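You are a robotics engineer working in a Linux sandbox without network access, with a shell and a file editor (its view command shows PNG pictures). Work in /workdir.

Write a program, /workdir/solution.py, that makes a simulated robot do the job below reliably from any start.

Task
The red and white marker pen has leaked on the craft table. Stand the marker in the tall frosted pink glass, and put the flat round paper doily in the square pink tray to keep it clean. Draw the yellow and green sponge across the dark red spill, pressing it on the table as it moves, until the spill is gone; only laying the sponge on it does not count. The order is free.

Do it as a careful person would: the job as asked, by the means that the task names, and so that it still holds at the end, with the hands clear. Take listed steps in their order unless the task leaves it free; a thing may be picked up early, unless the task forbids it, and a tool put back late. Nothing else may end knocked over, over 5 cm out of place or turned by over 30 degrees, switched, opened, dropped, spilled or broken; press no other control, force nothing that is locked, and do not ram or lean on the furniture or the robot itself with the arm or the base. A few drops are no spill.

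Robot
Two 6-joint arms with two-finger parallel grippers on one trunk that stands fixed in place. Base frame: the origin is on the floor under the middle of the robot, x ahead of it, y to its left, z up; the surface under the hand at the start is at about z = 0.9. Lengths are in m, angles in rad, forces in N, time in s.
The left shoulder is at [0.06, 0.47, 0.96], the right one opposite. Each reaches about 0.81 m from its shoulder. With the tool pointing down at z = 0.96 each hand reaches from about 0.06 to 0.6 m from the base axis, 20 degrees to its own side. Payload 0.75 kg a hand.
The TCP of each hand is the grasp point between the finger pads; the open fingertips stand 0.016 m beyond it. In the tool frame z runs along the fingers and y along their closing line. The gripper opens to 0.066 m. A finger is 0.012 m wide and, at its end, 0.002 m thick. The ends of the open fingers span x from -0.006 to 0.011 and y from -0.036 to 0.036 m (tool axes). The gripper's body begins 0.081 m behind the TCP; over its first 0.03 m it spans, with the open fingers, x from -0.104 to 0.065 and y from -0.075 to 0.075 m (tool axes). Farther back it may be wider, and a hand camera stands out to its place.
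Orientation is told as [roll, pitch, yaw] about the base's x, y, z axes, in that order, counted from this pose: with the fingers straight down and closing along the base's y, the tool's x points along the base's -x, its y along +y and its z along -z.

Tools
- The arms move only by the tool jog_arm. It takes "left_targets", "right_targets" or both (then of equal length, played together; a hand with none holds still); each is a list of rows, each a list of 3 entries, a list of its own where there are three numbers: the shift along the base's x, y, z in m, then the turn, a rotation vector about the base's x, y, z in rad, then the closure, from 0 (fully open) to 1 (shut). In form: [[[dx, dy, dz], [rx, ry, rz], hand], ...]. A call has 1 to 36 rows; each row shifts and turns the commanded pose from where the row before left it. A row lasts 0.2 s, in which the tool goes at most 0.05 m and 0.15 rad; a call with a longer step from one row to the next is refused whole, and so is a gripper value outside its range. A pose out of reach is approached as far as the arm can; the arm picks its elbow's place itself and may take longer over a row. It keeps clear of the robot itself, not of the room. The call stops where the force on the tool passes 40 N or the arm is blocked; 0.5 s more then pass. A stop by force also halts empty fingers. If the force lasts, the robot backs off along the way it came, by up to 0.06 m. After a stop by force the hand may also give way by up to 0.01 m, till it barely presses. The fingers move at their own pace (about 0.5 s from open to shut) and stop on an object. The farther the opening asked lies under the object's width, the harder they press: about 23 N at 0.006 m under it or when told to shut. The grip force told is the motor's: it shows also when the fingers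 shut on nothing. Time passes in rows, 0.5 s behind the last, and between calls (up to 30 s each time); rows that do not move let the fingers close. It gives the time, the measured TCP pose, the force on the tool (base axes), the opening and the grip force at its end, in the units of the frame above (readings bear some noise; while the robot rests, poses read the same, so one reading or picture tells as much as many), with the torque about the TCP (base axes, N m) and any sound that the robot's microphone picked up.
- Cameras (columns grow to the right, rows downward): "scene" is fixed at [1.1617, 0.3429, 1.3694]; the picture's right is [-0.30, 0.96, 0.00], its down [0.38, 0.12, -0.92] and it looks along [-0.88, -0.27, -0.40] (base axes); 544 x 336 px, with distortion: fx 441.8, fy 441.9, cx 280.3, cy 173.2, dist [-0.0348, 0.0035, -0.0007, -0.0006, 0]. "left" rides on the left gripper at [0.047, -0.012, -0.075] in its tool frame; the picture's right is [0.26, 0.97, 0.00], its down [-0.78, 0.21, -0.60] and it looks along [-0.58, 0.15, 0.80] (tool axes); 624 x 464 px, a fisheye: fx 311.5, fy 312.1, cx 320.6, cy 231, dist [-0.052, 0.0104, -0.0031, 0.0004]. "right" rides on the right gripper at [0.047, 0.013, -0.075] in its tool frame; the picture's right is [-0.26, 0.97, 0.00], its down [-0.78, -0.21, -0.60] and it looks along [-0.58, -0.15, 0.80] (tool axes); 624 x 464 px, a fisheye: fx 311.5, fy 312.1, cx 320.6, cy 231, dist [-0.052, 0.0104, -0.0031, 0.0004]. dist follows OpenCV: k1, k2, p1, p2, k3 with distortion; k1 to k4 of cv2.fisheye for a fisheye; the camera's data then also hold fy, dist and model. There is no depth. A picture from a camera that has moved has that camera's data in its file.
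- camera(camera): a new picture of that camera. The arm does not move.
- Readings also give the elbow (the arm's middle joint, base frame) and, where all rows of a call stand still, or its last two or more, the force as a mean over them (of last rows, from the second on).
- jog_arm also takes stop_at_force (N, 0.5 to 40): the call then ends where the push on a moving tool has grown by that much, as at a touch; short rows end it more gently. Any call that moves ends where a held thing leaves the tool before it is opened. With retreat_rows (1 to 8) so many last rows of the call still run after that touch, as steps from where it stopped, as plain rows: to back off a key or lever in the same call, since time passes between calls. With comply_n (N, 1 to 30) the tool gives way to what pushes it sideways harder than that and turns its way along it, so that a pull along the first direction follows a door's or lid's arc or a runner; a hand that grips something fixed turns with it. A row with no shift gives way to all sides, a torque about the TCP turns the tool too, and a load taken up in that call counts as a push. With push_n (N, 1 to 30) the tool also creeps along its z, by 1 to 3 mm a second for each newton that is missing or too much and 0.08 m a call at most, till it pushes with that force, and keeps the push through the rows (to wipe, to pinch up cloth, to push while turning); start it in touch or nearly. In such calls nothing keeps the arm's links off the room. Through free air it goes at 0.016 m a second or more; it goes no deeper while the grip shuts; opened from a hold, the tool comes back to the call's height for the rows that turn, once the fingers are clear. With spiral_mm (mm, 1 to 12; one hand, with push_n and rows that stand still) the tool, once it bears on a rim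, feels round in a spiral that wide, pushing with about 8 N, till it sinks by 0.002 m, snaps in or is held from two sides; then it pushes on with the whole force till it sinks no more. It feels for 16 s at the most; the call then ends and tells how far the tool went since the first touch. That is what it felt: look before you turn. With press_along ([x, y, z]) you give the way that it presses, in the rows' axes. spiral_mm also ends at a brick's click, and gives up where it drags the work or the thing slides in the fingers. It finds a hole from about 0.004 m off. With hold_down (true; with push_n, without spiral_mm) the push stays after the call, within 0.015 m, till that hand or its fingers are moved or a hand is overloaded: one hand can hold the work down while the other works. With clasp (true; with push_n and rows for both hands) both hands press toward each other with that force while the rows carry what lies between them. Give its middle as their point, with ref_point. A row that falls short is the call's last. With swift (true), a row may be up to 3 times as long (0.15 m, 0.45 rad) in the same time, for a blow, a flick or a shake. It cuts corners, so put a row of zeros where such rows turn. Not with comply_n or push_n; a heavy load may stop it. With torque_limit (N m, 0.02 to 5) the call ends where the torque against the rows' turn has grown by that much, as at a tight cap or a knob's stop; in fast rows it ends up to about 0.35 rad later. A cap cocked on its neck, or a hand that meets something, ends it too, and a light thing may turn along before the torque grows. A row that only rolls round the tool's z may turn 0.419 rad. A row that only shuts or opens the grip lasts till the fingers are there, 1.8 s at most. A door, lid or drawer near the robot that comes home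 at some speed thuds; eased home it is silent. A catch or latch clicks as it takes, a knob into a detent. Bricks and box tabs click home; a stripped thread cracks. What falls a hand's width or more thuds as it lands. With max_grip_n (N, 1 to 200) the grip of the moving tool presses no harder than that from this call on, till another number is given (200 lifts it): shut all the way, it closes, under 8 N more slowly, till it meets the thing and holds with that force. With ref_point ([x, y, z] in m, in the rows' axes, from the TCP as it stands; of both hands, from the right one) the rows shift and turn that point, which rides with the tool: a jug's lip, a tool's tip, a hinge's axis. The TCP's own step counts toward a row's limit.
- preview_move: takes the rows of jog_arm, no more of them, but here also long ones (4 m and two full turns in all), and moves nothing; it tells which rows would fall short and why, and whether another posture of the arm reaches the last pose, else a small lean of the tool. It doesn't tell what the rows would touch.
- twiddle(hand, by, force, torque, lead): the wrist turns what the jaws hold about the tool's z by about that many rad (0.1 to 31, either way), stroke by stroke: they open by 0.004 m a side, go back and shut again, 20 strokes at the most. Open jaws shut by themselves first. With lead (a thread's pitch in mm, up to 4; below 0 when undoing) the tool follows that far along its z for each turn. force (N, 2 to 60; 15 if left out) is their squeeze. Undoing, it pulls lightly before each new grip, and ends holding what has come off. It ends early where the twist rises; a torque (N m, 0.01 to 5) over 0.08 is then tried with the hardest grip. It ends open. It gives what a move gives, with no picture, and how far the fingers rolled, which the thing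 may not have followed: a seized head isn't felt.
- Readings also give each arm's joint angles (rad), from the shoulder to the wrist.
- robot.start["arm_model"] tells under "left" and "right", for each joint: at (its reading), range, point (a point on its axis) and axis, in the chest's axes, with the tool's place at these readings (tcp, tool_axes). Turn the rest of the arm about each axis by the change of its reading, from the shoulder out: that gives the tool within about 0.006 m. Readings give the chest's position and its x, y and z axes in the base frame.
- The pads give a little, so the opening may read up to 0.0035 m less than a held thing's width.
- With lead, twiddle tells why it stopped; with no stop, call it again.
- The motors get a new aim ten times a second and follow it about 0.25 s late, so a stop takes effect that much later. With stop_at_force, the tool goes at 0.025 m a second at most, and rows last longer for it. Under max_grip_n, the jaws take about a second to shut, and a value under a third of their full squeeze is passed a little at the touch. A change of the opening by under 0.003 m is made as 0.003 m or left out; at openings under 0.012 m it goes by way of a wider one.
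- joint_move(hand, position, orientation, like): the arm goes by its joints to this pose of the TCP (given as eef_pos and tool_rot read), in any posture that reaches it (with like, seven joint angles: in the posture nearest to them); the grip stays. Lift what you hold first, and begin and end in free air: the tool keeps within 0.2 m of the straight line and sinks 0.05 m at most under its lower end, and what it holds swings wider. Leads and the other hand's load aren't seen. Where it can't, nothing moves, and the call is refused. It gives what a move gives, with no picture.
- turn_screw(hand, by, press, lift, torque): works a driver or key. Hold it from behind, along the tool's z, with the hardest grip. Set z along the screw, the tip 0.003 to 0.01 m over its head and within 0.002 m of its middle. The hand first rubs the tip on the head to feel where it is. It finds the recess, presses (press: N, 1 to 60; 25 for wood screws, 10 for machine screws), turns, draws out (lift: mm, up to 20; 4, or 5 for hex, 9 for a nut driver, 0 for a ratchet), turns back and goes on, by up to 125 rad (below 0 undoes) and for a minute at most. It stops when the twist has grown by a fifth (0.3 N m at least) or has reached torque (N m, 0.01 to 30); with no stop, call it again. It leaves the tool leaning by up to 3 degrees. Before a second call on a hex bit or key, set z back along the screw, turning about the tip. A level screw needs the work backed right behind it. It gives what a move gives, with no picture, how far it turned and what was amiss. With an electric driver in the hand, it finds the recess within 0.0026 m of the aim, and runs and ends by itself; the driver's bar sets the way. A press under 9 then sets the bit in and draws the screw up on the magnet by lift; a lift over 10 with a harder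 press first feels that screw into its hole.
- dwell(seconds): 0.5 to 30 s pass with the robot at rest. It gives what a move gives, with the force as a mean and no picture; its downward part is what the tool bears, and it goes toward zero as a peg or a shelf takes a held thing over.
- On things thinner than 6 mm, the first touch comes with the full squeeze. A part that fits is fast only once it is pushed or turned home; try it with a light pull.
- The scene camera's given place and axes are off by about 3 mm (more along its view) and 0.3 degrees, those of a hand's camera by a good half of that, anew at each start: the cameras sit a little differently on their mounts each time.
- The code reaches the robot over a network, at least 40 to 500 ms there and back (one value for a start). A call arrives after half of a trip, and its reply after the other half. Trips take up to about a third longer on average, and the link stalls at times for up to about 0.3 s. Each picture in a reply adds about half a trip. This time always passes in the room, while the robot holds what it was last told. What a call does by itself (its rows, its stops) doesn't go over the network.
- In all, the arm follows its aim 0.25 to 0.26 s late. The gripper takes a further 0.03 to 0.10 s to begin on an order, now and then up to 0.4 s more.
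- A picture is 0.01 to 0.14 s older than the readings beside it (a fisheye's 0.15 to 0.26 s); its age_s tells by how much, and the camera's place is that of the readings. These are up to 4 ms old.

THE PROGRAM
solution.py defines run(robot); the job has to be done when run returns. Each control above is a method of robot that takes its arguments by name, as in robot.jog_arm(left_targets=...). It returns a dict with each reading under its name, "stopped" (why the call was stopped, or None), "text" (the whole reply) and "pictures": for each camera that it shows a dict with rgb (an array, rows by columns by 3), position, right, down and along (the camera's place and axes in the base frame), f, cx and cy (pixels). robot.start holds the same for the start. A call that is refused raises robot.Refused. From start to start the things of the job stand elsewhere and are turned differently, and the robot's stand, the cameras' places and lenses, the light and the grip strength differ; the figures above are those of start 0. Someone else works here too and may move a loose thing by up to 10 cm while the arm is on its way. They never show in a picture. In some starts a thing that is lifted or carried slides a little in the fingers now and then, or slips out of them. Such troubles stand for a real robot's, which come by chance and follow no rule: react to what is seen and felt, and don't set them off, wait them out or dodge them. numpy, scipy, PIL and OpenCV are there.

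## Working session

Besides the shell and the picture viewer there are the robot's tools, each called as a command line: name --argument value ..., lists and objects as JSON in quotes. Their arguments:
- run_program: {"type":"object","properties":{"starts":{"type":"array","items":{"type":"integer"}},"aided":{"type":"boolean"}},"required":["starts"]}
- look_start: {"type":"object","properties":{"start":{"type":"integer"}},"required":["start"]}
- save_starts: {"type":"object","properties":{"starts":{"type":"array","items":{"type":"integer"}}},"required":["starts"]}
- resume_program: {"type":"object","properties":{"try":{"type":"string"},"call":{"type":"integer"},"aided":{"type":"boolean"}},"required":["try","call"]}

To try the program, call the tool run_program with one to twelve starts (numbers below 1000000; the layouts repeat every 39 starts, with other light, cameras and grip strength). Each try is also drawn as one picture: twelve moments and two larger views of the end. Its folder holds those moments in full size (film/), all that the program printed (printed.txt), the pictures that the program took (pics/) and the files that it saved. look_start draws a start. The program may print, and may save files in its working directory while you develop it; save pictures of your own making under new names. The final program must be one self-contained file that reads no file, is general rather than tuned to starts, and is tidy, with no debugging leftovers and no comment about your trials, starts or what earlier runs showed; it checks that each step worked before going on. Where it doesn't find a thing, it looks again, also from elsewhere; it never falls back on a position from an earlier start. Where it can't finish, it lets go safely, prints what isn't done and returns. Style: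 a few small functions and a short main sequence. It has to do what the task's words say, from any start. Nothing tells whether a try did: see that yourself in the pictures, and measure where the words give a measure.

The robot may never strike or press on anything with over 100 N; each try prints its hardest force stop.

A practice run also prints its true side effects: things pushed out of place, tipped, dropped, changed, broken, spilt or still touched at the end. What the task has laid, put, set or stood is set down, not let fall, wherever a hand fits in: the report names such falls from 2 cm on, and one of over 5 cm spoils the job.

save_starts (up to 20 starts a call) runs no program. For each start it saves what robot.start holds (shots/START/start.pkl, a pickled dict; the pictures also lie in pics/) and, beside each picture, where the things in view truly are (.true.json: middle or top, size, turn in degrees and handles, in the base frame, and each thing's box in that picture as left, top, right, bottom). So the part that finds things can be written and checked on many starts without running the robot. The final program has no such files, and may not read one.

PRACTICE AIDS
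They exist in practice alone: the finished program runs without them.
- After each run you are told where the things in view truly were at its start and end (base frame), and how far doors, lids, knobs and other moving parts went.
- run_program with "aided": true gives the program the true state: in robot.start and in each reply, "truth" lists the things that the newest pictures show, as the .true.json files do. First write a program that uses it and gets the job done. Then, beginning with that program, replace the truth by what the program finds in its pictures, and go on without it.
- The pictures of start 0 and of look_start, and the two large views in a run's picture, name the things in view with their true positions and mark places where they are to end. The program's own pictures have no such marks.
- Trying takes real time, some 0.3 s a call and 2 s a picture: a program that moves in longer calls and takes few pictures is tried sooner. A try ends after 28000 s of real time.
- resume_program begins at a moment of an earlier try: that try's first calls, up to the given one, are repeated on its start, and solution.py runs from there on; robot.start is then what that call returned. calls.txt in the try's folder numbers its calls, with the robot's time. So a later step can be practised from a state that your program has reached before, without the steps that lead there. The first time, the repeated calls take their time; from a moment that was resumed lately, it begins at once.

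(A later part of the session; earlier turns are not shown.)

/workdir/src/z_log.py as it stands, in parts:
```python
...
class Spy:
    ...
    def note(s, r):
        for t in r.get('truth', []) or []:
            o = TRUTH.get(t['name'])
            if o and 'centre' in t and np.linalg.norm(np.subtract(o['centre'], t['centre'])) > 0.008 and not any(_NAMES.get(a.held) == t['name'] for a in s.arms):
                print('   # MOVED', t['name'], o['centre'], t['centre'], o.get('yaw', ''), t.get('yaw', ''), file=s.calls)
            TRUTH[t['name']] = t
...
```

run_program --starts '[0,5,22,7]' --aided true

```text
start 0: the program ran to its end; ended at 1046 s after 663 calls; force stops 0; side effects: sponge tipped; sponge is still touched; picture: runs/016_start0/film.png
truly, at the start (base frame, m): marker pen middle [0.539, -0.223, 0.909], turned -1.0 degrees; pink tumbler top [0.32, -0.364, 0.909], turned -69.0 degrees; flat paper doily middle [0.43, 0.049, 0.9], its own corners [[0.479, 0.118, 0.9], [0.36, 0.098, 0.9], [0.38, -0.02, 0.9], [0.499, 0.0, 0.9]], 100% lying open; doily tray middle [0.484, 0.179, 0.911], turned 76.0 degrees; sponge middle [0.337, -0.153, 0.916]; frosted glass middle [0.32, -0.364, 0.958], turned -69.0 degrees; hanging ribbon middle [0.632, -0.457, 0.921], its own corners [[0.531, -0.392, 0.9], [0.554, -0.362, 0.9], [0.582, -0.497, 0.9], [0.546, -0.488, 0.9]], 54% lying open
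truly, at the end (base frame, m): marker pen middle [0.317, -0.365, 0.976], turned -35.0 degrees; pink tumbler top [0.32, -0.364, 0.909], turned -69.0 degrees; flat paper doily middle [0.477, 0.174, 0.904], its own corners [[0.492, 0.257, 0.904], [0.394, 0.188, 0.905], [0.463, 0.09, 0.904], [0.561, 0.159, 0.904]], 100% lying open; doily tray middle [0.481, 0.177, 0.911], turned 76.0 degrees; sponge middle [0.283, -0.444, 1.185]; frosted glass middle [0.32, -0.364, 0.958], turned -69.0 degrees; hanging ribbon middle [0.632, -0.457, 0.921], its own corners [[0.531, -0.392, 0.9], [0.554, -0.362, 0.9], [0.582, -0.497, 0.9], [0.546, -0.488, 0.9]], 54% lying open
Could not wipe up the spill: the right arm stopped: stopped in row 4 (right hand): the held thing left the tool; the commanded pose is now the measured one
Could not wipe up the spill: the right arm stopped: stopped in row 4 (right hand): the held thing left the tool; the commanded pose is now the measured one
Could not wipe up the spill: the right arm stopped: stopped in row 4 (right hand): the held thing left the tool; the commanded pose is now the measured one
Could not put the tray and the sponge back: the sponge was not found
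Could not put the tray and the sponge back: the sponge was not found
Could not put the tray and the sponge back: the sponge was not found
Could not put the tray and the sponge back: the sponge was not found
NOT DONE: put the tray and the sponge back

start 5: the program ran to its end; ended at 1197 s after 841 calls; force stops 1, the hardest at 40 N; side effects: sponge is still touched; picture: runs/016_start5/film.png
truly, at the start (base frame, m): marker pen middle [0.301, -0.206, 0.909], turned -174.0 degrees; pink tumbler top [0.318, -0.414, 0.909], turned -146.0 degrees; flat paper doily middle [0.38, 0.049, 0.9], its own corners [[0.429, 0.118, 0.9], [0.31, 0.098, 0.9], [0.331, -0.02, 0.9], [0.449, 0.0, 0.9]], 100% lying open; doily tray middle [0.391, 0.171, 0.911], turned 81.0 degrees; sponge middle [0.293, -0.051, 0.916]; frosted glass middle [0.318, -0.414, 0.958], turned -146.0 degrees; hanging ribbon middle [0.582, -0.457, 0.921], its own corners [[0.48, -0.392, 0.9], [0.504, -0.362, 0.9], [0.532, -0.497, 0.9], [0.495, -0.488, 0.9]], 54% lying open
truly, at the end (base frame, m): marker pen middle [0.315, -0.418, 0.976], turned 105.0 degrees; pink tumbler top [0.318, -0.414, 0.909], turned -146.0 degrees; flat paper doily middle [0.379, 0.179, 0.904], its own corners [[0.403, 0.26, 0.904], [0.298, 0.203, 0.904], [0.355, 0.098, 0.904], [0.46, 0.155, 0.904]], 100% lying open; doily tray middle [0.38, 0.181, 0.911], turned 80.0 degrees; sponge middle [0.286, -0.45, 1.205]; frosted glass middle [0.318, -0.414, 0.958], turned -146.0 degrees; hanging ribbon middle [0.582, -0.457, 0.921], its own corners [[0.48, -0.392, 0.9], [0.504, -0.362, 0.9], [0.532, -0.497, 0.9], [0.495, -0.488, 0.9]], 54% lying open
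Could not stand the marker in the glass: the right arm stopped: stopped in row 3 (right hand): the held thing left the tool; the commanded pose is now the measured one
Could not put the doily in the tray: the sponge was not found
Could not put the doily in the tray: the left arm stopped: stopped in row 1 (left hand): the force on the tool passed its limit at 40 N (the readings are from after the stop); the commanded pose is now the measured one
Could not put the tray and the sponge back: the sponge was not found
Could not put the tray and the sponge back: the sponge was not found
Could not put the tray and the sponge back: the sponge was not found
Could not put the tray and the sponge back: the sponge was not found
NOT DONE: put the tray and the sponge back

start 22: the program ran to its end; ended at 1569 s after 1007 calls; force stops 0; side effects: sponge tipped; picture: runs/016_start22/film.png
truly, at the start (base frame, m): marker pen middle [0.5, -0.227, 0.909], turned 42.0 degrees; pink tumbler top [0.39, -0.337, 0.909], turned -123.0 degrees; flat paper doily middle [0.43, 0.05, 0.9], its own corners [[0.479, 0.119, 0.9], [0.36, 0.099, 0.9], [0.381, -0.02, 0.9], [0.5, 0.001, 0.9]], 100% lying open; doily tray middle [0.395, 0.335, 0.911], turned -8.0 degrees; sponge middle [0.303, -0.229, 0.916]; frosted glass middle [0.39, -0.337, 0.958], turned -123.0 degrees
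truly, at the end (base frame, m): marker pen middle [0.535, -0.23, 0.909], turned 38.0 degrees; pink tumbler top [0.39, -0.337, 0.909], turned -123.0 degrees; flat paper doily middle [0.394, 0.332, 0.904], its own corners [[0.389, 0.417, 0.904], [0.31, 0.327, 0.904], [0.4, 0.247, 0.904], [0.479, 0.338, 0.904]], 100% lying open; doily tray middle [0.395, 0.335, 0.911], turned -8.0 degrees; sponge middle [0.514, -0.139, 0.947]; frosted glass middle [0.39, -0.337, 0.958], turned -123.0 degrees
Could not stand the marker in the glass: the glass was not where it had been seen
Could not stand the marker in the glass: the glass was not found
Could not stand the marker in the glass: the glass was not found
Could not stand the marker in the glass: the glass was not found
NOT DONE: stand the marker in the glass
Could not wipe up the spill: the right arm stopped: stopped in row 3 (right hand): the held thing left the tool; the commanded pose is now the measured one
Could not wipe up the spill: the sponge was not found
Could not wipe up the spill: the sponge was not found
Could not wipe up the spill: the sponge was not found
NOT DONE: wipe up the spill
Could not put the tray and the sponge back: the sponge was not found
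Could not put the tray and the sponge back: the sponge was not found
Could not put the tray and the sponge back: the sponge was not found
Could not put the tray and the sponge back: the sponge was not found
NOT DONE: put the tray and the sponge back

start 7: the program ran to its end; ended at 1168 s after 763 calls; force stops 0; side effects: sponge is still touched; picture: runs/016_start7/film.png
truly, at the start (base frame, m): marker pen middle [0.504, -0.275, 0.909], turned 93.0 degrees; pink tumbler top [0.36, -0.433, 0.909], turned 105.0 degrees; flat paper doily middle [0.38, 0.05, 0.9], its own corners [[0.429, 0.119, 0.9], [0.31, 0.099, 0.9], [0.331, -0.02, 0.9], [0.45, 0.001, 0.9]], 100% lying open; doily tray middle [0.438, 0.305, 0.911], turned -45.0 degrees; sponge middle [0.348, -0.174, 0.916]; frosted glass middle [0.36, -0.433, 0.958], turned 105.0 degrees; hanging ribbon middle [0.582, -0.457, 0.921], its own corners [[0.48, -0.392, 0.9], [0.504, -0.362, 0.9], [0.532, -0.497, 0.9], [0.495, -0.488, 0.9]], 54% lying open
truly, at the end (base frame, m): marker pen middle [0.504, -0.275, 0.909], turned 93.0 degrees; pink tumbler top [0.36, -0.433, 0.909], turned 105.0 degrees; flat paper doily middle [0.432, 0.299, 0.905], its own corners [[0.42, 0.383, 0.904], [0.348, 0.286, 0.906], [0.445, 0.215, 0.904], [0.516, 0.311, 0.904]], 100% lying open; doily tray middle [0.438, 0.305, 0.911], turned -45.0 degrees; sponge middle [0.282, -0.45, 1.193]; frosted glass middle [0.36, -0.433, 0.958], turned 105.0 degrees; hanging ribbon middle [0.582, -0.457, 0.921], its own corners [[0.48, -0.392, 0.9], [0.504, -0.362, 0.9], [0.532, -0.497, 0.9], [0.495, -0.488, 0.9]], 54% lying open
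Could not stand the marker in the glass: the marker was not where it had been seen
Could not stand the marker in the glass: the marker was not where it had been seen
Could not stand the marker in the glass: the marker was not where it had been seen
Could not stand the marker in the glass: the marker was not where it had been seen
NOT DONE: stand the marker in the glass
Could not put the doily in the tray: the tray was not where it had been seen
Could not wipe up the spill: the right arm stopped: stopped in row 2 (right hand): the held thing left the tool; the commanded pose is now the measured one
Could not wipe up the spill: the right arm stopped: stopped in row 2 (right hand): the held thing left the tool; the commanded pose is now the measured one
Could not wipe up the spill: the right arm stopped: stopped in row 2 (right hand): the held thing left the tool; the commanded pose is now the measured one
Could not wipe up the spill: the right arm stopped: stopped in row 2 (right hand): the held thing left the tool; the commanded pose is now the measured one
NOT DONE: wipe up the spill
Could not put the tray and the sponge back: the sponge was not found
Could not put the tray and the sponge back: the sponge was not found
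Could not put the tray and the sponge back: the sponge was not found
Could not put the tray and the sponge back: the sponge was not found
NOT DONE: put the tray and the sponge back
```

```bash
cd /workdir; for s in 0 7; do echo == $s; grep -n -E "#|stopped" runs/016_start$s/moves.txt | cut -c1-170 | head -75; done
```

```text
== 0
63:   # fit glass 2 fit 0.37 agr 0.57 [ 0.308 -0.371] 0 true [0.32, -0.364, 0.958] -69.0 0
67:   # fit marker 1 fit 0.78 agr 0.85 [ 0.53  -0.231] -2 true [0.539, -0.223, 0.909] -1.0 0
69:   # best 0.75 [ 0.475  -0.2292  0.9222] [ 0.43 -0.02 -0.9 ]
74:   # fit marker 1 fit 0.64 agr 0.72 [ 0.534 -0.231] -3 true [0.539, -0.223, 0.909] -1.0 0
84:   # pen 0.96 -0.01 -0.008 mid [ 0.5233 -0.2323  0.9456] [ 1.   -0.05 -0.02] true [0.536, -0.225, 0.945] -2.0 1
85:   # best 1.15 [ 0.2968 -0.3645  1.0297] [ 0.77 -0.47 -0.43]
91:   # fit glass 1 fit 0.35 agr 0.57 [ 0.304 -0.371] 0 true [0.32, -0.364, 0.958] -69.0 0
96:   # pen 0.91 -0.01 -0.006 mid [ 0.3036 -0.3703  1.0954] [ 0.01  0.   -1.  ] true [0.317, -0.365, 1.094] -24.0 91
110:   # top standing marker 2 fit 0.93 agr 0.94 [ 0.307 -0.372] 0 true [0.317, -0.365, 0.976] -35.0 90
116:   # fit doily 1 fit 0.61 agr 0.95 [0.424 0.044] 0 true [0.43, 0.049, 0.9]  
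120:   # fit tray 1 fit 0.75 agr 0.86 [0.481 0.17 ] -16 true [0.484, 0.179, 0.911] 76.0 0
121:   # route [0.311 0.01  0.9  ]
125:   # fit tray 1 fit 0.74 agr 0.89 [0.48 0.17] -15 true [0.484, 0.179, 0.911] 76.0 0
127:   # best 1.27 [0.4604 0.0758 0.9265] [ 0.28 -0.08 -0.96]
132:   # fit tray 1 fit 0.44 agr 0.73 [0.504 0.166] -15 true [0.484, 0.179, 0.911] 76.0 0
133:   # part tray 1 fit 0.43 agr 0.88 [0.481 0.172] -15 true [0.484, 0.179, 0.911] 76.0 0
134:   # MOVED wooden craft stick [0.86, 0.25, 0.901] [0.86, 0.277, 0.901] 178.0 -180.0
136:   # MOVED wooden craft stick [0.86, 0.277, 0.901] [0.86, 0.25, 0.901] -180.0 178.0
137:   # MOVED wooden craft stick [0.86, 0.25, 0.901] [0.86, 0.277, 0.901] 178.0 -180.0
139:   # MOVED wooden craft stick [0.86, 0.277, 0.901] [0.86, 0.25, 0.901] -180.0 178.0
140:   # MOVED wooden craft stick [0.86, 0.25, 0.901] [0.86, 0.277, 0.901] 178.0 -180.0
142:   # MOVED wooden craft stick [0.86, 0.277, 0.901] [0.86, 0.25, 0.901] -180.0 178.0
143:   # MOVED wooden craft stick [0.86, 0.25, 0.901] [0.86, 0.277, 0.901] 178.0 -180.0
145:   # MOVED wooden craft stick [0.86, 0.277, 0.901] [0.86, 0.25, 0.901] -180.0 178.0
146:   # MOVED wooden craft stick [0.86, 0.25, 0.901] [0.86, 0.277, 0.901] 178.0 -180.0
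148:   # MOVED wooden craft stick [0.86, 0.277, 0.901] [0.86, 0.25, 0.901] -180.0 178.0
149:   # MOVED wooden craft stick [0.86, 0.25, 0.901] [0.86, 0.277, 0.901] 178.0 -180.0
151:   # MOVED wooden craft stick [0.86, 0.277, 0.901] [0.86, 0.25, 0.901] -180.0 178.0
152:   # MOVED wooden craft stick [0.86, 0.25, 0.901] [0.86, 0.277, 0.901] 178.0 -180.0
154:   # MOVED wooden craft stick [0.86, 0.277, 0.901] [0.86, 0.25, 0.901] -180.0 178.0
155:   # MOVED wooden craft stick [0.86, 0.25, 0.901] [0.86, 0.277, 0.901] 178.0 -180.0
157:   # MOVED wooden craft stick [0.86, 0.277, 0.901] [0.86, 0.25, 0.901] -180.0 178.0
158:   # MOVED wooden craft stick [0.86, 0.25, 0.901] [0.86, 0.277, 0.901] 178.0 -180.0
160:   # MOVED wooden craft stick [0.86, 0.277, 0.901] [0.86, 0.25, 0.901] -180.0 178.0
161:   # MOVED wooden craft stick [0.86, 0.25, 0.901] [0.86, 0.277, 0.901] 178.0 -180.0
163:   # MOVED wooden craft stick [0.86, 0.277, 0.901] [0.86, 0.25, 0.901] -180.0 178.0
164:   # MOVED wooden craft stick [0.86, 0.25, 0.901] [0.86, 0.277, 0.901] 178.0 -180.0
166:   # MOVED wooden craft stick [0.86, 0.277, 0.901] [0.86, 0.25, 0.901] -180.0 178.0
167:   # MOVED wooden craft stick [0.86, 0.25, 0.901] [0.86, 0.277, 0.901] 178.0 -180.0
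168:   # MOVED wooden craft stick [0.86, 0.277, 0.901] [0.86, 0.304, 0.901] -180.0 -178.0
170:   # MOVED wooden craft stick [0.86, 0.304, 0.901] [0.86, 0.25, 0.901] -178.0 178.0
171:   # MOVED wooden craft stick [0.86, 0.25, 0.901] [0.86, 0.277, 0.901] 178.0 -180.0
172:   # MOVED wooden craft stick [0.86, 0.277, 0.901] [0.86, 0.304, 0.901] -180.0 -178.0
174:   # MOVED wooden craft stick [0.86, 0.304, 0.901] [0.86, 0.25, 0.901] -178.0 178.0
175:   # MOVED wooden craft stick [0.86, 0.25, 0.901] [0.86, 0.277, 0.901] 178.0 -180.0
176:   # MOVED wooden craft stick [0.86, 0.277, 0.901] [0.86, 0.304, 0.901] -180.0 -178.0
178:   # MOVED wooden craft stick [0.86, 0.304, 0.901] [0.86, 0.25, 0.901] -178.0 178.0
179:   # MOVED wooden craft stick [0.86, 0.25, 0.901] [0.86, 0.277, 0.901] 178.0 -180.0
180:   # MOVED wooden craft stick [0.86, 0.277, 0.901] [0.86, 0.304, 0.901] -180.0 -178.0
182:   # MOVED wooden craft stick [0.86, 0.304, 0.901] [0.86, 0.25, 0.901] -178.0 178.0
183:   # MOVED wooden craft stick [0.86, 0.25, 0.901] [0.86, 0.277, 0.901] 178.0 -180.0
184:   # MOVED wooden craft stick [0.86, 0.277, 0.901] [0.86, 0.304, 0.901] -180.0 -178.0
186:   # MOVED wooden craft stick [0.86, 0.304, 0.901] [0.86, 0.25, 0.901] -178.0 178.0
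187:   # MOVED wooden craft stick [0.86, 0.25, 0.901] [0.86, 0.277, 0.901] 178.0 -180.0
188:   # MOVED wooden craft stick [0.86, 0.277, 0.901] [0.86, 0.304, 0.901] -180.0 -178.0
190:   # MOVED wooden craft stick [0.86, 0.304, 0.901] [0.86, 0.25, 0.901] -178.0 178.0
191:   # MOVED wooden craft stick [0.86, 0.25, 0.901] [0.86, 0.277, 0.901] 178.0 -180.0
192:   # MOVED wooden craft stick [0.86, 0.277, 0.901] [0.86, 0.304, 0.901] -180.0 -178.0
194:   # MOVED wooden craft stick [0.86, 0.304, 0.901] [0.86, 0.25, 0.901] -178.0 178.0
195:   # MOVED wooden craft stick [0.86, 0.25, 0.901] [0.86, 0.277, 0.901] 178.0 -180.0
196:   # MOVED wooden craft stick [0.86, 0.277, 0.901] [0.86, 0.304, 0.901] -180.0 -178.0
198:   # MOVED wooden craft stick [0.86, 0.304, 0.901] [0.86, 0.25, 0.901] -178.0 178.0
199:   # MOVED wooden craft stick [0.86, 0.25, 0.901] [0.86, 0.277, 0.901] 178.0 -180.0
200:   # MOVED wooden craft stick [0.86, 0.277, 0.901] [0.86, 0.304, 0.901] -180.0 -178.0
202:   # MOVED wooden craft stick [0.86, 0.304, 0.901] [0.86, 0.25, 0.901] -178.0 178.0
203:   # MOVED wooden craft stick [0.86, 0.25, 0.901] [0.86, 0.277, 0.901] 178.0 -180.0
204:   # MOVED wooden craft stick [0.86, 0.277, 0.901] [0.86, 0.304, 0.901] -180.0 -178.0
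206:   # MOVED wooden craft stick [0.86, 0.304, 0.901] [0.86, 0.25, 0.901] -178.0 178.0
207:   # MOVED wooden craft stick [0.86, 0.25, 0.901] [0.86, 0.277, 0.901] 178.0 -180.0
209:   # MOVED wooden craft stick [0.86, 0.277, 0.901] [0.86, 0.25, 0.901] -180.0 178.0
210:   # MOVED wooden craft stick [0.86, 0.25, 0.901] [0.86, 0.277, 0.901] 178.0 -180.0
212:   # MOVED wooden craft stick [0.86, 0.277, 0.901] [0.86, 0.25, 0.901] -180.0 178.0
213:   # MOVED wooden craft stick [0.86, 0.25, 0.901] [0.86, 0.277, 0.901] 178.0 -180.0
215:   # MOVED wooden craft stick [0.86, 0.277, 0.901] [0.86, 0.25, 0.901] -180.0 178.0
216:   # MOVED wooden craft stick [0.86, 0.25, 0.901] [0.86, 0.277, 0.901] 178.0 -180.0
== 7
63:   # fit glass 2 fit 0.43 agr 0.59 [ 0.369 -0.432] 0 true [0.36, -0.433, 0.958] 105.0 0
67:   # fit marker 1 fit 0.78 agr 0.82 [ 0.512 -0.272] 93 true [0.504, -0.275, 0.909] 93.0 0
69:   # best 0.75 [ 0.5148 -0.327   0.9222] [-0.02  0.43 -0.9 ]
74:   # fit marker 1 fit 0.29 agr 0.36 [ 0.508 -0.266] 98 true [0.504, -0.275, 0.909] 93.0 0
75:   # part marker 1 fit 0.29 agr 0.36 [ 0.508 -0.266] 97 true [0.504, -0.275, 0.909] 93.0 0
80:   # fit marker 1 fit 0.78 agr 0.84 [ 0.512 -0.272] 94 true [0.504, -0.275, 0.909] 93.0 0
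81:   # best 0.75 [ 0.5152 -0.327   0.9222] [-0.03  0.43 -0.9 ]
86:   # fit marker 1 fit 0.22 agr 0.26 [ 0.514 -0.291] 270 true [0.504, -0.275, 0.909] 93.0 0
87:   # part marker 1 fit 0.28 agr 0.35 [ 0.506 -0.267] 95 true [0.504, -0.275, 0.909] 93.0 0
92:   # fit marker 1 fit 0.78 agr 0.83 [ 0.511 -0.272] 94 true [0.504, -0.275, 0.909] 93.0 0
93:   # best 0.75 [ 0.5153 -0.3269  0.9222] [-0.03  0.43 -0.9 ]
98:   # fit marker 1 fit 0.27 agr 0.33 [ 0.509 -0.267] 99 true [0.504, -0.275, 0.909] 93.0 0
99:   # part marker 1 fit 0.28 agr 0.35 [ 0.506 -0.266] 95 true [0.504, -0.275, 0.909] 93.0 0
104:   # fit marker 1 fit 0.79 agr 0.83 [ 0.512 -0.272] 93 true [0.504, -0.275, 0.909] 93.0 0
105:   # best 0.75 [ 0.5148 -0.327   0.9222] [-0.02  0.43 -0.9 ]
110:   # fit marker 1 fit 0.31 agr 0.38 [ 0.508 -0.268] 97 true [0.504, -0.275, 0.909] 93.0 0
111:   # part marker 1 fit 0.31 agr 0.38 [ 0.508 -0.268] 97 true [0.504, -0.275, 0.909] 93.0 0
116:   # fit marker 1 fit 0.77 agr 0.83 [ 0.512 -0.272] 93 true [0.504, -0.275, 0.909] 93.0 0
127:   # fit glass 2 fit 0.42 agr 0.59 [ 0.369 -0.432] 0 true [0.36, -0.433, 0.958] 105.0 0
131:   # fit marker 1 fit 0.77 agr 0.82 [ 0.511 -0.273] 94 true [0.504, -0.275, 0.909] 93.0 0
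133:   # best 0.75 [ 0.515  -0.3274  0.9222] [-0.03  0.43 -0.9 ]
138:   # fit marker 1 fit 0.29 agr 0.35 [ 0.509 -0.266] 99 true [0.504, -0.275, 0.909] 93.0 0
139:   # part marker 1 fit 0.30 agr 0.36 [ 0.508 -0.267] 97 true [0.504, -0.275, 0.909] 93.0 0
144:   # fit marker 1 fit 0.78 agr 0.83 [ 0.512 -0.272] 93 true [0.504, -0.275, 0.909] 93.0 0
145:   # best 0.75 [ 0.515  -0.3266  0.9222] [-0.03  0.43 -0.9 ]
150:   # fit marker 1 fit 0.23 agr 0.28 [ 0.514 -0.291] 270 true [0.504, -0.275, 0.909] 93.0 0
151:   # part marker 1 fit 0.29 agr 0.37 [ 0.506 -0.267] 95 true [0.504, -0.275, 0.909] 93.0 0
156:   # fit marker 1 fit 0.77 agr 0.81 [ 0.511 -0.273] 93 true [0.504, -0.275, 0.909] 93.0 0
157:   # best 0.75 [ 0.5142 -0.3277  0.9222] [-0.02  0.43 -0.9 ]
162:   # fit marker 1 fit 0.23 agr 0.29 [ 0.508 -0.28 ] -84 true [0.504, -0.275, 0.909] 93.0 0
163:   # part marker 1 fit 0.29 agr 0.36 [ 0.508 -0.267] 98 true [0.504, -0.275, 0.909] 93.0 0
168:   # fit marker 1 fit 0.78 agr 0.82 [ 0.512 -0.272] 93 true [0.504, -0.275, 0.909] 93.0 0
169:   # best 0.75 [ 0.515  -0.327   0.9222] [-0.03  0.43 -0.9 ]
174:   # fit marker 1 fit 0.29 agr 0.36 [ 0.509 -0.272] 98 true [0.504, -0.275, 0.909] 93.0 0
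175:   # part marker 1 fit 0.31 agr 0.38 [ 0.508 -0.268] 97 true [0.504, -0.275, 0.909] 93.0 0
180:   # fit marker 1 fit 0.78 agr 0.84 [ 0.512 -0.272] 93 true [0.504, -0.275, 0.909] 93.0 0
191:   # fit glass 2 fit 0.42 agr 0.59 [ 0.369 -0.432] 0 true [0.36, -0.433, 0.958] 105.0 0
195:   # fit marker 1 fit 0.77 agr 0.82 [ 0.511 -0.273] 94 true [0.504, -0.275, 0.909] 93.0 0
197:   # best 0.75 [ 0.5151 -0.3274  0.9222] [-0.03  0.43 -0.9 ]
202:   # fit marker 1 fit 0.27 agr 0.33 [ 0.509 -0.266] 99 true [0.504, -0.275, 0.909] 93.0 0
203:   # part marker 1 fit 0.28 agr 0.34 [ 0.506 -0.267] 95 true [0.504, -0.275, 0.909] 93.0 0
208:   # fit marker 1 fit 0.78 agr 0.82 [ 0.512 -0.273] 93 true [0.504, -0.275, 0.909] 93.0 0
209:   # best 0.75 [ 0.5151 -0.3274  0.9222] [-0.03  0.43 -0.9 ]
214:   # fit marker 1 fit 0.23 agr 0.29 [ 0.509 -0.28 ] -84 true [0.504, -0.275, 0.909] 93.0 0
215:   # part marker 1 fit 0.30 agr 0.36 [ 0.506 -0.267] 95 true [0.504, -0.275, 0.909] 93.0 0
220:   # fit marker 1 fit 0.78 agr 0.83 [ 0.512 -0.272] 93 true [0.504, -0.275, 0.909] 93.0 0
221:   # best 0.75 [ 0.5151 -0.3266  0.9222] [-0.02  0.43 -0.9 ]
226:   # fit marker 1 fit 0.30 agr 0.36 [ 0.506 -0.267] 95 true [0.504, -0.275, 0.909] 93.0 0
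227:   # part marker 1 fit 0.30 agr 0.37 [ 0.507 -0.267] 96 true [0.504, -0.275, 0.909] 93.0 0
232:   # fit marker 1 fit 0.78 agr 0.81 [ 0.512 -0.273] 93 true [0.504, -0.275, 0.909] 93.0 0
233:   # best 0.75 [ 0.5147 -0.3277  0.9222] [-0.02  0.43 -0.9 ]
238:   # fit marker 1 fit 0.29 agr 0.37 [ 0.506 -0.267] 95 true [0.504, -0.275, 0.909] 93.0 0
239:   # part marker 1 fit 0.29 agr 0.37 [ 0.506 -0.267] 95 true [0.504, -0.275, 0.909] 93.0 0
244:   # fit marker 1 fit 0.78 agr 0.83 [ 0.512 -0.272] 94 true [0.504, -0.275, 0.909] 93.0 0
255:   # fit glass 2 fit 0.43 agr 0.60 [ 0.369 -0.432] 0 true [0.36, -0.433, 0.958] 105.0 0
259:   # fit marker 1 fit 0.77 agr 0.83 [ 0.512 -0.272] 93 true [0.504, -0.275, 0.909] 93.0 0
261:   # best 0.75 [ 0.5152 -0.3269  0.9222] [-0.02  0.43 -0.9 ]
266:   # fit marker 1 fit 0.29 agr 0.35 [ 0.505 -0.267] 94 true [0.504, -0.275, 0.909] 93.0 0
267:   # part marker 1 fit 0.29 agr 0.35 [ 0.505 -0.267] 95 true [0.504, -0.275, 0.909] 93.0 0
272:   # fit marker 1 fit 0.78 agr 0.83 [ 0.512 -0.272] 93 true [0.504, -0.275, 0.909] 93.0 0
273:   # best 0.75 [ 0.5148 -0.3269  0.9222] [-0.02  0.43 -0.9 ]
278:   # fit marker 1 fit 0.29 agr 0.36 [ 0.508 -0.268] 98 true [0.504, -0.275, 0.909] 93.0 0
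279:   # part marker 1 fit 0.30 agr 0.36 [ 0.506 -0.268] 95 true [0.504, -0.275, 0.909] 93.0 0
284:   # fit marker 1 fit 0.78 agr 0.84 [ 0.512 -0.272] 93 true [0.504, -0.275, 0.909] 93.0 0
285:   # best 0.75 [ 0.5152 -0.3269  0.9222] [-0.02  0.43 -0.9 ]
290:   # fit marker 1 fit 0.30 agr 0.37 [ 0.506 -0.268] 95 true [0.504, -0.275, 0.909] 93.0 0
291:   # part marker 1 fit 0.30 agr 0.36 [ 0.506 -0.268] 95 true [0.504, -0.275, 0.909] 93.0 0
296:   # fit marker 1 fit 0.77 agr 0.83 [ 0.512 -0.273] 93 true [0.504, -0.275, 0.909] 93.0 0
297:   # best 0.75 [ 0.5148 -0.3273  0.9222] [-0.02  0.43 -0.9 ]
302:   # fit marker 1 fit 0.29 agr 0.36 [ 0.509 -0.272] 98 true [0.504, -0.275, 0.909] 93.0 0
303:   # part marker 1 fit 0.31 agr 0.38 [ 0.508 -0.266] 98 true [0.504, -0.275, 0.909] 93.0 0
308:   # fit marker 1 fit 0.78 agr 0.83 [ 0.512 -0.272] 93 true [0.504, -0.275, 0.909] 93.0 0
316:   # fit doily 1 fit 0.94 agr 0.97 [0.385 0.054] 0 true [0.38, 0.05, 0.9]  
317:   # MOVED wooden craft stick [0.81, 0.304, 0.901] [0.81, 0.277, 0.901] -178.0 180.0
318:   # MOVED wooden craft stick [0.81, 0.277, 0.901] [0.81, 0.25, 0.901] 180.0 178.0
```

```bash
cd /workdir; sed -i "s/if o and 'centre' in t and np/if o and t['name'] in _NAMES.values() and np/" src/z_log.py
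cat > lg.sh <<'E'
#!/bin/bash
# lg.sh run pattern [head]
f=$(ls -d runs/$1 | tail -1)/moves.txt
grep -v "MOVED wooden" $f | grep -n -E "$2" | sed 's/the commanded pose is now the measured one//; s/  */ /g' | cut -c1-150 | head -${3:-30}
E
chmod +x lg.sh
cat > rg.sh <<'E'
#!/bin/bash
f=$(ls -d runs/$1 | tail -1)/moves.txt
grep -v "MOVED wooden" $f | sed -n "$2p" | sed 's/the commanded pose is now the measured one//; s/  */ /g' | cut -c1-150
E
chmod +x rg.sh
./lg.sh 016_start0 "stopped|stains"; ./lg.sh 016_start5 "stopped|stains";  ./lg.sh 016_start22 "stopped|stains|MOVED";  ./lg.sh 016_start7 "stopped|stains|MOVED"
```

```text
276: # stains [(1477, [0.504, -0.118])]
292:248 r t=389.8 4 [ 0.3275 -0.1609 0.9286] [ 0.32 0.3 -0.9 ] F [1.2, -0.7, 0.0] w 0.0435 5.9 stopped in row 4 (right hand): the held thing left the 
304: # stains [(1484, [0.504, -0.118])]
320:272 r t=426.0 4 [ 0.3252 -0.1622 0.9305] [ 0.41 0.4 -0.82] F [1.2, 0.9, 2.3] w 0.0435 6.3 stopped in row 4 (right hand): the held thing left the t
335: # stains [(1466, [0.504, -0.118])]
351:296 r t=461.8 4 [ 0.3429 -0.1744 0.9308] [ 0.35 0.28 -0.9 ] F [0.1, 1.3, 0.5] w 0.0434 5.6 stopped in row 4 (right hand): the held thing left the 
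368: # stains []
94:84 r t=144.0 3 [ 0.2706 -0.2975 0.9693] [ 0.41 0.02 -0.91] F [-2.3, -3.3, -3.2] w 0.0 25.0 stopped in row 3 (right hand): the held thing left the t
422:347 l t=491.6 1 [0.3678 0.074 0.9302] [ 0.01 -0.02 -1. ] F [3.8, -4.8, 3.2] w 0.0036 32.6 stopped in row 1 (left hand): the force on the tool pass
534: # stains []
423: # MOVED flat paper doily [0.432, 0.047, 0.9] [0.325, 0.049, 0.9] 
425: # MOVED flat paper doily [0.325, 0.049, 0.9] [0.316, 0.049, 0.9] 
427: # MOVED flat paper doily [0.316, 0.049, 0.9] [0.308, 0.054, 0.9] 
463: # MOVED flat paper doily [0.396, 0.333, 0.912] [0.394, 0.332, 0.904] 
484: # stains [(1287, [0.513, -0.109])]
511:452 r t=709.5 3 [ 0.4665 -0.1321 0.9194] [ 0.54 0.19 -0.82] F [-0.9, 0.3, 0.6] w 0.0418 0.0 stopped in row 3 (right hand): the held thing left the
523: # stains [(26, [0.522, -0.082])]
612: # stains [(93, [0.466, -0.11]), (5, [0.505, -0.09])]
701: # stains [(109, [0.466, -0.109]), (33, [0.508, -0.086])]
332: # MOVED flat paper doily [0.383, 0.046, 0.9] [0.274, 0.045, 0.9] 
334: # MOVED flat paper doily [0.274, 0.045, 0.9] [0.265, 0.046, 0.9] 
336: # MOVED flat paper doily [0.265, 0.046, 0.9] [0.257, 0.051, 0.9] 
406: # MOVED flat paper doily [0.255, 0.053, 0.911] [0.257, 0.055, 0.901] 
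442: # MOVED flat paper doily [0.433, 0.299, 0.913] [0.432, 0.299, 0.905] 
463: # stains [(1428, [0.469, -0.106])]
482:374 r t=579.0 4 [ 0.3513 -0.1688 0.9301] [ 0.03 -0.43 -0.9 ] F [-3.1, -2.2, 0.3] w 0.0451 6.0 stopped in row 2 (right hand): the held thing left t
484: # MOVED sponge [0.346, -0.178, 0.916] [0.345, -0.17, 0.916] 
495: # stains [(1423, [0.469, -0.106])]
515:401 r t=617.8 2 [ 0.3482 -0.1712 0.9722] [-0.03 0.41 -0.91] F [-1.7, -2.8, -0.4] w 0.0418 3.3 stopped in row 2 (right hand): the held thing left t
516: # MOVED sponge [0.338, -0.174, 0.951] [0.349, -0.179, 0.916] 
528: # stains [(1423, [0.469, -0.106])]
547:428 r t=657.5 4 [ 0.3553 -0.1732 0.9275] [ 0.03 -0.44 -0.9 ] F [5.9, 8.0, 3.5] w 0.0418 6.8 stopped in row 2 (right hand): the held thing left the
559: # stains [(1420, [0.469, -0.105])]
577:454 r t=696.3 4 [ 0.3536 -0.1757 0.9273] [-0. -0.44 -0.9 ] F [-5.7, -7.1, -0.4] w 0.043 6.2 stopped in row 2 (right hand): the held thing left the
579: # MOVED sponge [0.348, -0.184, 0.923] [0.349, -0.159, 0.977] 
582: # MOVED sponge [0.349, -0.159, 0.978] [0.358, -0.154, 1.081] 
584: # MOVED sponge [0.358, -0.154, 1.081] [0.278, -0.452, 1.2] 
586: # MOVED sponge [0.278, -0.452, 1.2] [0.353, -0.169, 1.107] 
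591: # MOVED sponge [0.353, -0.168, 1.107] [0.356, -0.207, 1.122] 
596: # MOVED sponge [0.356, -0.208, 1.122] [0.318, -0.181, 1.132] 
602: # MOVED sponge [0.317, -0.181, 1.133] [0.277, -0.45, 1.196] 
630: # MOVED sponge [0.274, -0.453, 1.2] [0.243, -0.403, 1.195] 
634: # MOVED sponge [0.243, -0.403, 1.195] [0.419, -0.424, 1.161] 
638: # MOVED sponge [0.421, -0.424, 1.161] [0.393, -0.334, 1.14] 
642: # MOVED sponge [0.393, -0.333, 1.14] [0.4, -0.174, 1.122] 
646: # MOVED sponge [0.4, -0.174, 1.122] [0.272, -0.101, 1.132] 
650: # MOVED sponge [0.271, -0.101, 1.133] [0.367, -0.038, 1.097] 
654: # MOVED sponge [0.367, -0.038, 1.096] [0.362, -0.168, 1.147] 
658: # MOVED sponge [0.361, -0.169, 1.147] [0.319, -0.28, 1.189] 
```

```bash
cd /workdir; ./rg.sh 016_start0 285,298; echo; ./rg.sh 016_start0 348,358; echo; ./rg.sh 016_start22 496,513; echo; ./rg.sh 016_start7 510,517; echo; ./rg.sh 016_start5 76,95; echo; ./rg.sh 016_start5 410,424; tail -5 runs/016_start0/calls.txt | cut -c1-200
```

```text
242 r t=381.9 2 [ 0.3054 -0.1786 0.9936] [ 0.34 0.31 -0.89] F [0.4, 0.9, 7.0] w 0.0658 0.1 
243 camera right
 # fit sponge 1 fit 0.63 agr 0.71 [ 0.327 -0.161] 42 true [0.337, -0.153, 0.916] 
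244 r t=383.9 3 [ 0.3231 -0.1648 0.9488] [ 0.31 0.28 -0.91] F [-8.1, -11.0, -1.8] w 0.0658 0.0 
245 r t=385.0 1 [ 0.3275 -0.1607 0.9537] [ 0.32 0.29 -0.9 ] F [-6.7, -7.5, 0.4] w 0.0658 0.0 
246 r t=386.4 3 [ 0.3311 -0.1574 0.9375] [ 0.34 0.3 -0.89] F [1.9, 1.5, 8.6] w 0.0658 0.1 
247 r t=387.4 1 [ 0.3273 -0.1606 0.9292] [ 0.33 0.29 -0.9 ] F [1.6, 1.7, 7.4] w 0.0658 0.1 
248 r t=389.8 4 [ 0.3275 -0.1609 0.9286] [ 0.32 0.3 -0.9 ] F [1.2, -0.7, 0.0] w 0.0435 5.9 stopped in row 4 (right hand): the held thing left the tool
249 r t=391.7 4 [ 0.328 -0.161 0.9287] [ 0.32 0.29 -0.9 ] F [0.2, -2.3, 0.4] w 0.0656 0.1 
250 r t=393.3 4 [ 0.3087 -0.1801 0.972 ] [ 0.31 0.28 -0.91] F [0.1, -0.1, -9.8] w 0.0654 0.0 
251 r t=394.9 4 [ 0.3088 -0.18 0.9731] [ 0.31 0.28 -0.91] F [1.3, 0.3, -9.4] w 0.0654 0.1 
252 r t=396.6 4 [ 0.3107 -0.1742 1.1241] [ 0.32 0.29 -0.9 ] F [-5.6, -2.8, -7.8] w 0.0654 0.1 
253 r t=398.9 8 [ 0.2771 -0.4519 1.2095] [ 0.02 0. -1. ] F [-9.0, 0.4, -14.1] w 0.0654 0.0 
254 r t=401.6 9 [ 0.4411 -0.1701 1.1065] [ 0.22 0.17 -0.96] F [-13.9, -11.7, -9.7] w 0.0654 0.0 

293 r t=456.8 1 [ 0.3426 -0.1755 0.9539] [ 0.34 0.27 -0.9 ] F [-7.4, -10.7, -2.7] w 0.0654 0.0 
294 r t=458.2 3 [ 0.3453 -0.1706 0.938 ] [ 0.35 0.28 -0.89] F [2.9, 0.6, 8.4] w 0.0658 0.3 
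295 r t=459.4 2 [ 0.3422 -0.1737 0.9315] [ 0.35 0.28 -0.9 ] F [3.3, 0.9, 8.0] w 0.0659 0.6 
296 r t=461.8 4 [ 0.3429 -0.1744 0.9308] [ 0.35 0.28 -0.9 ] F [0.1, 1.3, 0.5] w 0.0434 5.6 stopped in row 4 (right hand): the held thing left the tool
297 r t=463.6 4 [ 0.3434 -0.1735 0.9314] [ 0.35 0.28 -0.89] F [1.2, 2.9, 3.1] w 0.0659 0.0 
 # MOVED sponge [0.352, -0.169, 0.92] [0.329, -0.187, 0.957] 
298 r t=465.3 4 [ 0.3218 -0.1911 0.9743] [ 0.33 0.26 -0.91] F [-0.7, -0.5, -10.2] w 0.0659 0.0 
299 r t=466.9 4 [ 0.3214 -0.1904 0.9751] [ 0.33 0.27 -0.9 ] F [0.4, -0.2, -9.1] w 0.0659 0.1 
 # MOVED sponge [0.328, -0.186, 0.958] [0.331, -0.183, 1.106] 
300 r t=468.7 4 [ 0.3245 -0.1876 1.1237] [ 0.34 0.27 -0.9 ] F [-3.9, -4.9, -9.2] w 0.0659 0.1 
 # MOVED sponge [0.331, -0.183, 1.106] [0.283, -0.44, 1.19] 

438 r t=688.3 2 [ 0.3001 -0.2225 0.9438] [-0.02 -0.58 -0.81] F [9.5, 16.3, 0.4] w 0.0657 0.0 
439 r t=689.3 1 [ 0.3004 -0.2228 0.9517] [-0.01 -0.57 -0.82] F [6.1, 10.6, -4.1] w 0.0654 0.0 
440 r t=690.2 1 [ 0.3009 -0.224 0.9542] [-0. -0.56 -0.83] F [5.3, 9.7, -3.5] w 0.0654 0.0 
441 r t=691.6 3 [ 0.3016 -0.2232 0.9434] [ 0.01 -0.54 -0.84] F [2.8, 4.7, 5.8] w 0.0657 0.1 
442 r t=692.8 2 [ 0.2999 -0.2231 0.9324] [-0.01 -0.56 -0.83] F [1.6, 4.3, 9.3] w 0.0657 0.5 
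443 r t=693.8 1 [ 0.2998 -0.2223 0.9291] [-0.01 -0.56 -0.83] F [0.3, 3.7, 8.6] w 0.0657 0.5 
444 r t=695.5 4 [ 0.299 -0.2222 0.9273] [-0.01 -0.57 -0.82] F [-5.0, -3.1, 5.6] w 0.0437 6.2 
 # best 0.72 [ 0.4597 -0.1314 0.9273] [ 0.53 0.19 -0.82]
445 r t=696.7 2 [ 0.2985 -0.2226 0.9766] [-0.03 -0.6 -0.8 ] F [-2.0, -2.7, -8.6] w 0.0426 2.2 
446 r t=700.9 17 [ 0.558 -0.132 0.9889] [ 0.47 0.19 -0.86] F [-16.2, -12.4, -2.9] w 0.0426 2.5 
447 r t=701.9 1 [ 0.5628 -0.1313 0.9552] [ 0.54 0.19 -0.82] F [6.0, 5.3, 4.0] w 0.0426 2.9 
448 r t=703.3 3 [ 0.5593 -0.13 0.9352] [ 0.56 0.2 -0.81] F [5.1, 4.0, 11.1] w 0.0426 2.9 
449 r t=704.6 3 [ 0.5442 -0.1362 0.9283] [ 0.55 0.19 -0.81] F [17.4, 9.8, 17.4] w 0.0429 4.4 
450 r t=706.2 4 [ 0.512 -0.1301 0.9298] [ 0.55 0.2 -0.81] F [16.8, 8.7, 21.9] w 0.0426 2.3 
451 r t=707.6 3 [ 0.4882 -0.135 0.9191] [ 0.54 0.18 -0.82] F [15.0, 5.3, 22.5] w 0.0426 2.9 
452 r t=709.5 3 [ 0.4665 -0.1321 0.9194] [ 0.54 0.19 -0.82] F [-0.9, 0.3, 0.6] w 0.0418 0.0 stopped in row 3 (right hand): the held thing left the too
453 r t=711.2 4 [ 0.4666 -0.1317 0.9194] [ 0.54 0.19 -0.82] F [1.7, 1.4, 1.9] w 0.0657 0.0 
454 r t=712.7 4 [ 0.4381 -0.1417 0.9621] [ 0.53 0.19 -0.83] F [12.4, 13.0, -1.0] w 0.0657 0.1 

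397 r t=611.8 1 [ 0.351 -0.1699 0.9535] [ 0. 0.43 -0.9 ] F [-11.8, -6.1, -4.1] w 0.066 0.2 
398 r t=613.1 3 [ 0.3548 -0.1673 0.9382] [ 0.02 0.44 -0.9 ] F [2.4, 2.1, 9.9] w 0.066 0.0 
399 r t=614.1 1 [ 0.3512 -0.169 0.9319] [ 0.01 0.44 -0.9 ] F [2.0, 2.0, 10.8] w 0.066 0.1 
400 r t=616.0 4 [ 0.3508 -0.169 0.9308] [ 0.01 0.44 -0.9 ] F [0.7, 0.4, 9.6] w 0.0427 5.1 
 # best 0.75 [ 0.4152 -0.1263 0.9308] [ 0.35 0.26 -0.9 ]
401 r t=617.8 2 [ 0.3482 -0.1712 0.9722] [-0.03 0.41 -0.91] F [-1.7, -2.8, -0.4] w 0.0418 3.3 stopped in row 2 (right hand): the held thing left the t
 # MOVED sponge [0.338, -0.174, 0.951] [0.349, -0.179, 0.916] 
402 r t=619.5 4 [ 0.348 -0.1708 0.9725] [-0.03 0.42 -0.91] F [-3.1, -1.6, -1.9] w 0.0658 0.0 

 # fit marker 1 fit -0.07 agr -0.18 [ 0.331 -0.176] -257 true [0.31, -0.291, 0.908] -173.0 162
 # part marker 1 fit -0.40 agr -0.47 [ 0.303 -0.215] -175 true [0.31, -0.291, 0.908] -173.0 162
71 r t=124.3 4 [ 0.397 -0.1897 1.0967] [-0.34 0.04 -0.94] F [-22.5, -15.1, -14.3] w 0.045 0.0 
72 r t=129.0 20 [ 0.3306 -0.1777 1.0905] [-0.17 -0.19 -0.97] F [18.4, 17.7, 12.1] w 0.045 0.1 
73 r t=130.1 2 [ 0.3304 -0.1779 1.0905] [-0.17 -0.19 -0.97] F [16.9, 17.1, 10.0] w 0.045 0.1 
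74 camera right
 # fit marker 1 fit 0.76 agr 0.87 [ 0.315 -0.29 ] -174 true [0.31, -0.291, 0.908] -173.0 162
 # best 0.7 [ 0.2602 -0.2957 0.9222] [ 0.43 0.04 -0.9 ]
75 r t=133.3 9 [ 0.2313 -0.2995 1.092 ] [ 0.45 0.03 -0.89] F [4.7, 9.4, 7.5] w 0.045 0.0 
76 r t=134.6 3 [ 0.233 -0.3004 0.9819] [ 0.45 0.06 -0.89] F [-0.5, -0.1, 7.5] w 0.045 0.0 
77 r t=135.7 2 [ 0.2328 -0.3007 0.9806] [ 0.45 0.06 -0.89] F [-1.7, 0.1, 7.5] w 0.045 0.1 
78 camera right
 # fit marker 1 fit 0.67 agr 0.76 [ 0.327 -0.288] -173 true [0.31, -0.291, 0.908] -173.0 162
79 r t=137.3 3 [ 0.2713 -0.2968 0.9467] [ 0.43 0.05 -0.9 ] F [-5.2, -4.9, 1.7] w 0.045 0.1 
80 r t=138.2 1 [ 0.2737 -0.2952 0.9468] [ 0.43 0.06 -0.9 ] F [-1.6, -3.0, 4.4] w 0.045 0.0 
81 r t=139.5 3 [ 0.2746 -0.2926 0.9253] [ 0.44 0.06 -0.9 ] F [-0.1, 0.6, 7.8] w 0.045 0.1 
82 r t=140.3 1 [ 0.2731 -0.2935 0.9217] [ 0.44 0.06 -0.9 ] F [3.1, -0.1, 5.7] w 0.045 0.1 
83 r t=142.1 4 [ 0.2719 -0.2941 0.9207] [ 0.43 0.05 -0.9 ] F [-1.6, -0.3, 4.2] w 0.0174 32.8 
84 r t=144.0 3 [ 0.2706 -0.2975 0.9693] [ 0.41 0.02 -0.91] F [-2.3, -3.3, -3.2] w 0.0 25.0 stopped in row 3 (right hand): the held thing left the tool
85 r t=145.7 4 [ 0.2707 -0.2975 0.9694] [ 0.41 0.02 -0.91] F [-2.2, -2.3, -1.0] w 0.025 0.0 

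335 l t=478.2 1 [0.4036 0.1667 0.9284] [ 0.01 -0.01 -1. ] F [-7.2, 5.7, 0.3] w 0.035 0.2 
336 l t=479.0 1 [0.404 0.1662 0.9224] [-0. 0. -1.] F [-13.8, 12.0, -3.5] w 0.035 0.1 
337 l t=480.7 4 [0.4043 0.1659 0.9222] [-0. 0. -1.] F [-10.9, 8.6, 0.5] w 0.0036 33.0 
338 l t=481.8 2 [0.4043 0.1668 0.9295] [-0.01 0.01 -1. ] F [-7.7, 6.7, -4.8] w 0.0032 32.9 
339 l t=482.6 1 [0.4045 0.1667 0.9304] [-0.01 0.01 -1. ] F [-1.2, 1.8, -4.3] w 0.003 33.4 
340 l t=483.5 1 [0.4045 0.1666 0.9312] [-0.01 0.01 -1. ] F [-0.7, 1.1, -8.8] w 0.003 32.4 
341 l t=484.4 1 [0.4052 0.1659 0.9376] [-0. 0. -1.] F [5.9, -4.5, -3.3] w 0.0028 33.3 
342 l t=486.5 7 [0.3694 0.0765 0.9508] [ 0.03 -0.02 -1. ] F [-12.4, 16.3, -3.0] w 0.0026 32.7 
343 l t=487.4 1 [0.3677 0.0759 0.9391] [ 0.01 0.01 -1. ] F [-9.2, 12.0, -1.9] w 0.0028 32.9 
344 l t=488.4 2 [0.3677 0.0739 0.9302] [ 0. -0.01 -1. ] F [8.2, -10.7, 18.1] w 0.0034 33.1 
345 l t=489.3 1 [0.3676 0.0739 0.9302] [ 0.01 -0.01 -1. ] F [9.2, -11.0, 22.5] w 0.0036 32.8 
346 l t=490.2 1 [0.3677 0.0739 0.9301] [ 0.01 -0.01 -1. ] F [8.7, -12.2, 28.5] w 0.0036 33.2 
347 l t=491.6 1 [0.3678 0.074 0.9302] [ 0.01 -0.02 -1. ] F [3.8, -4.8, 3.2] w 0.0036 32.6 stopped in row 1 (left hand): the force on the tool passed i
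348 l t=492.7 2 [0.3692 0.074 0.9795] [-0. 0.01 -1. ] F [-2.9, 4.0, -8.7] w 0.002 32.7 
349 l t=493.9 3 [0.4047 0.1625 0.9865] [-0.01 -0.01 -1. ] F [16.8, -13.8, 3.1] w 0.002 32.8 
659 1037.7 s camera
660 1039.8 s jog_arm
661 1041.5 s jog_arm
662 1042.5 s jog_arm
663 1045.5 s jog_arm
```

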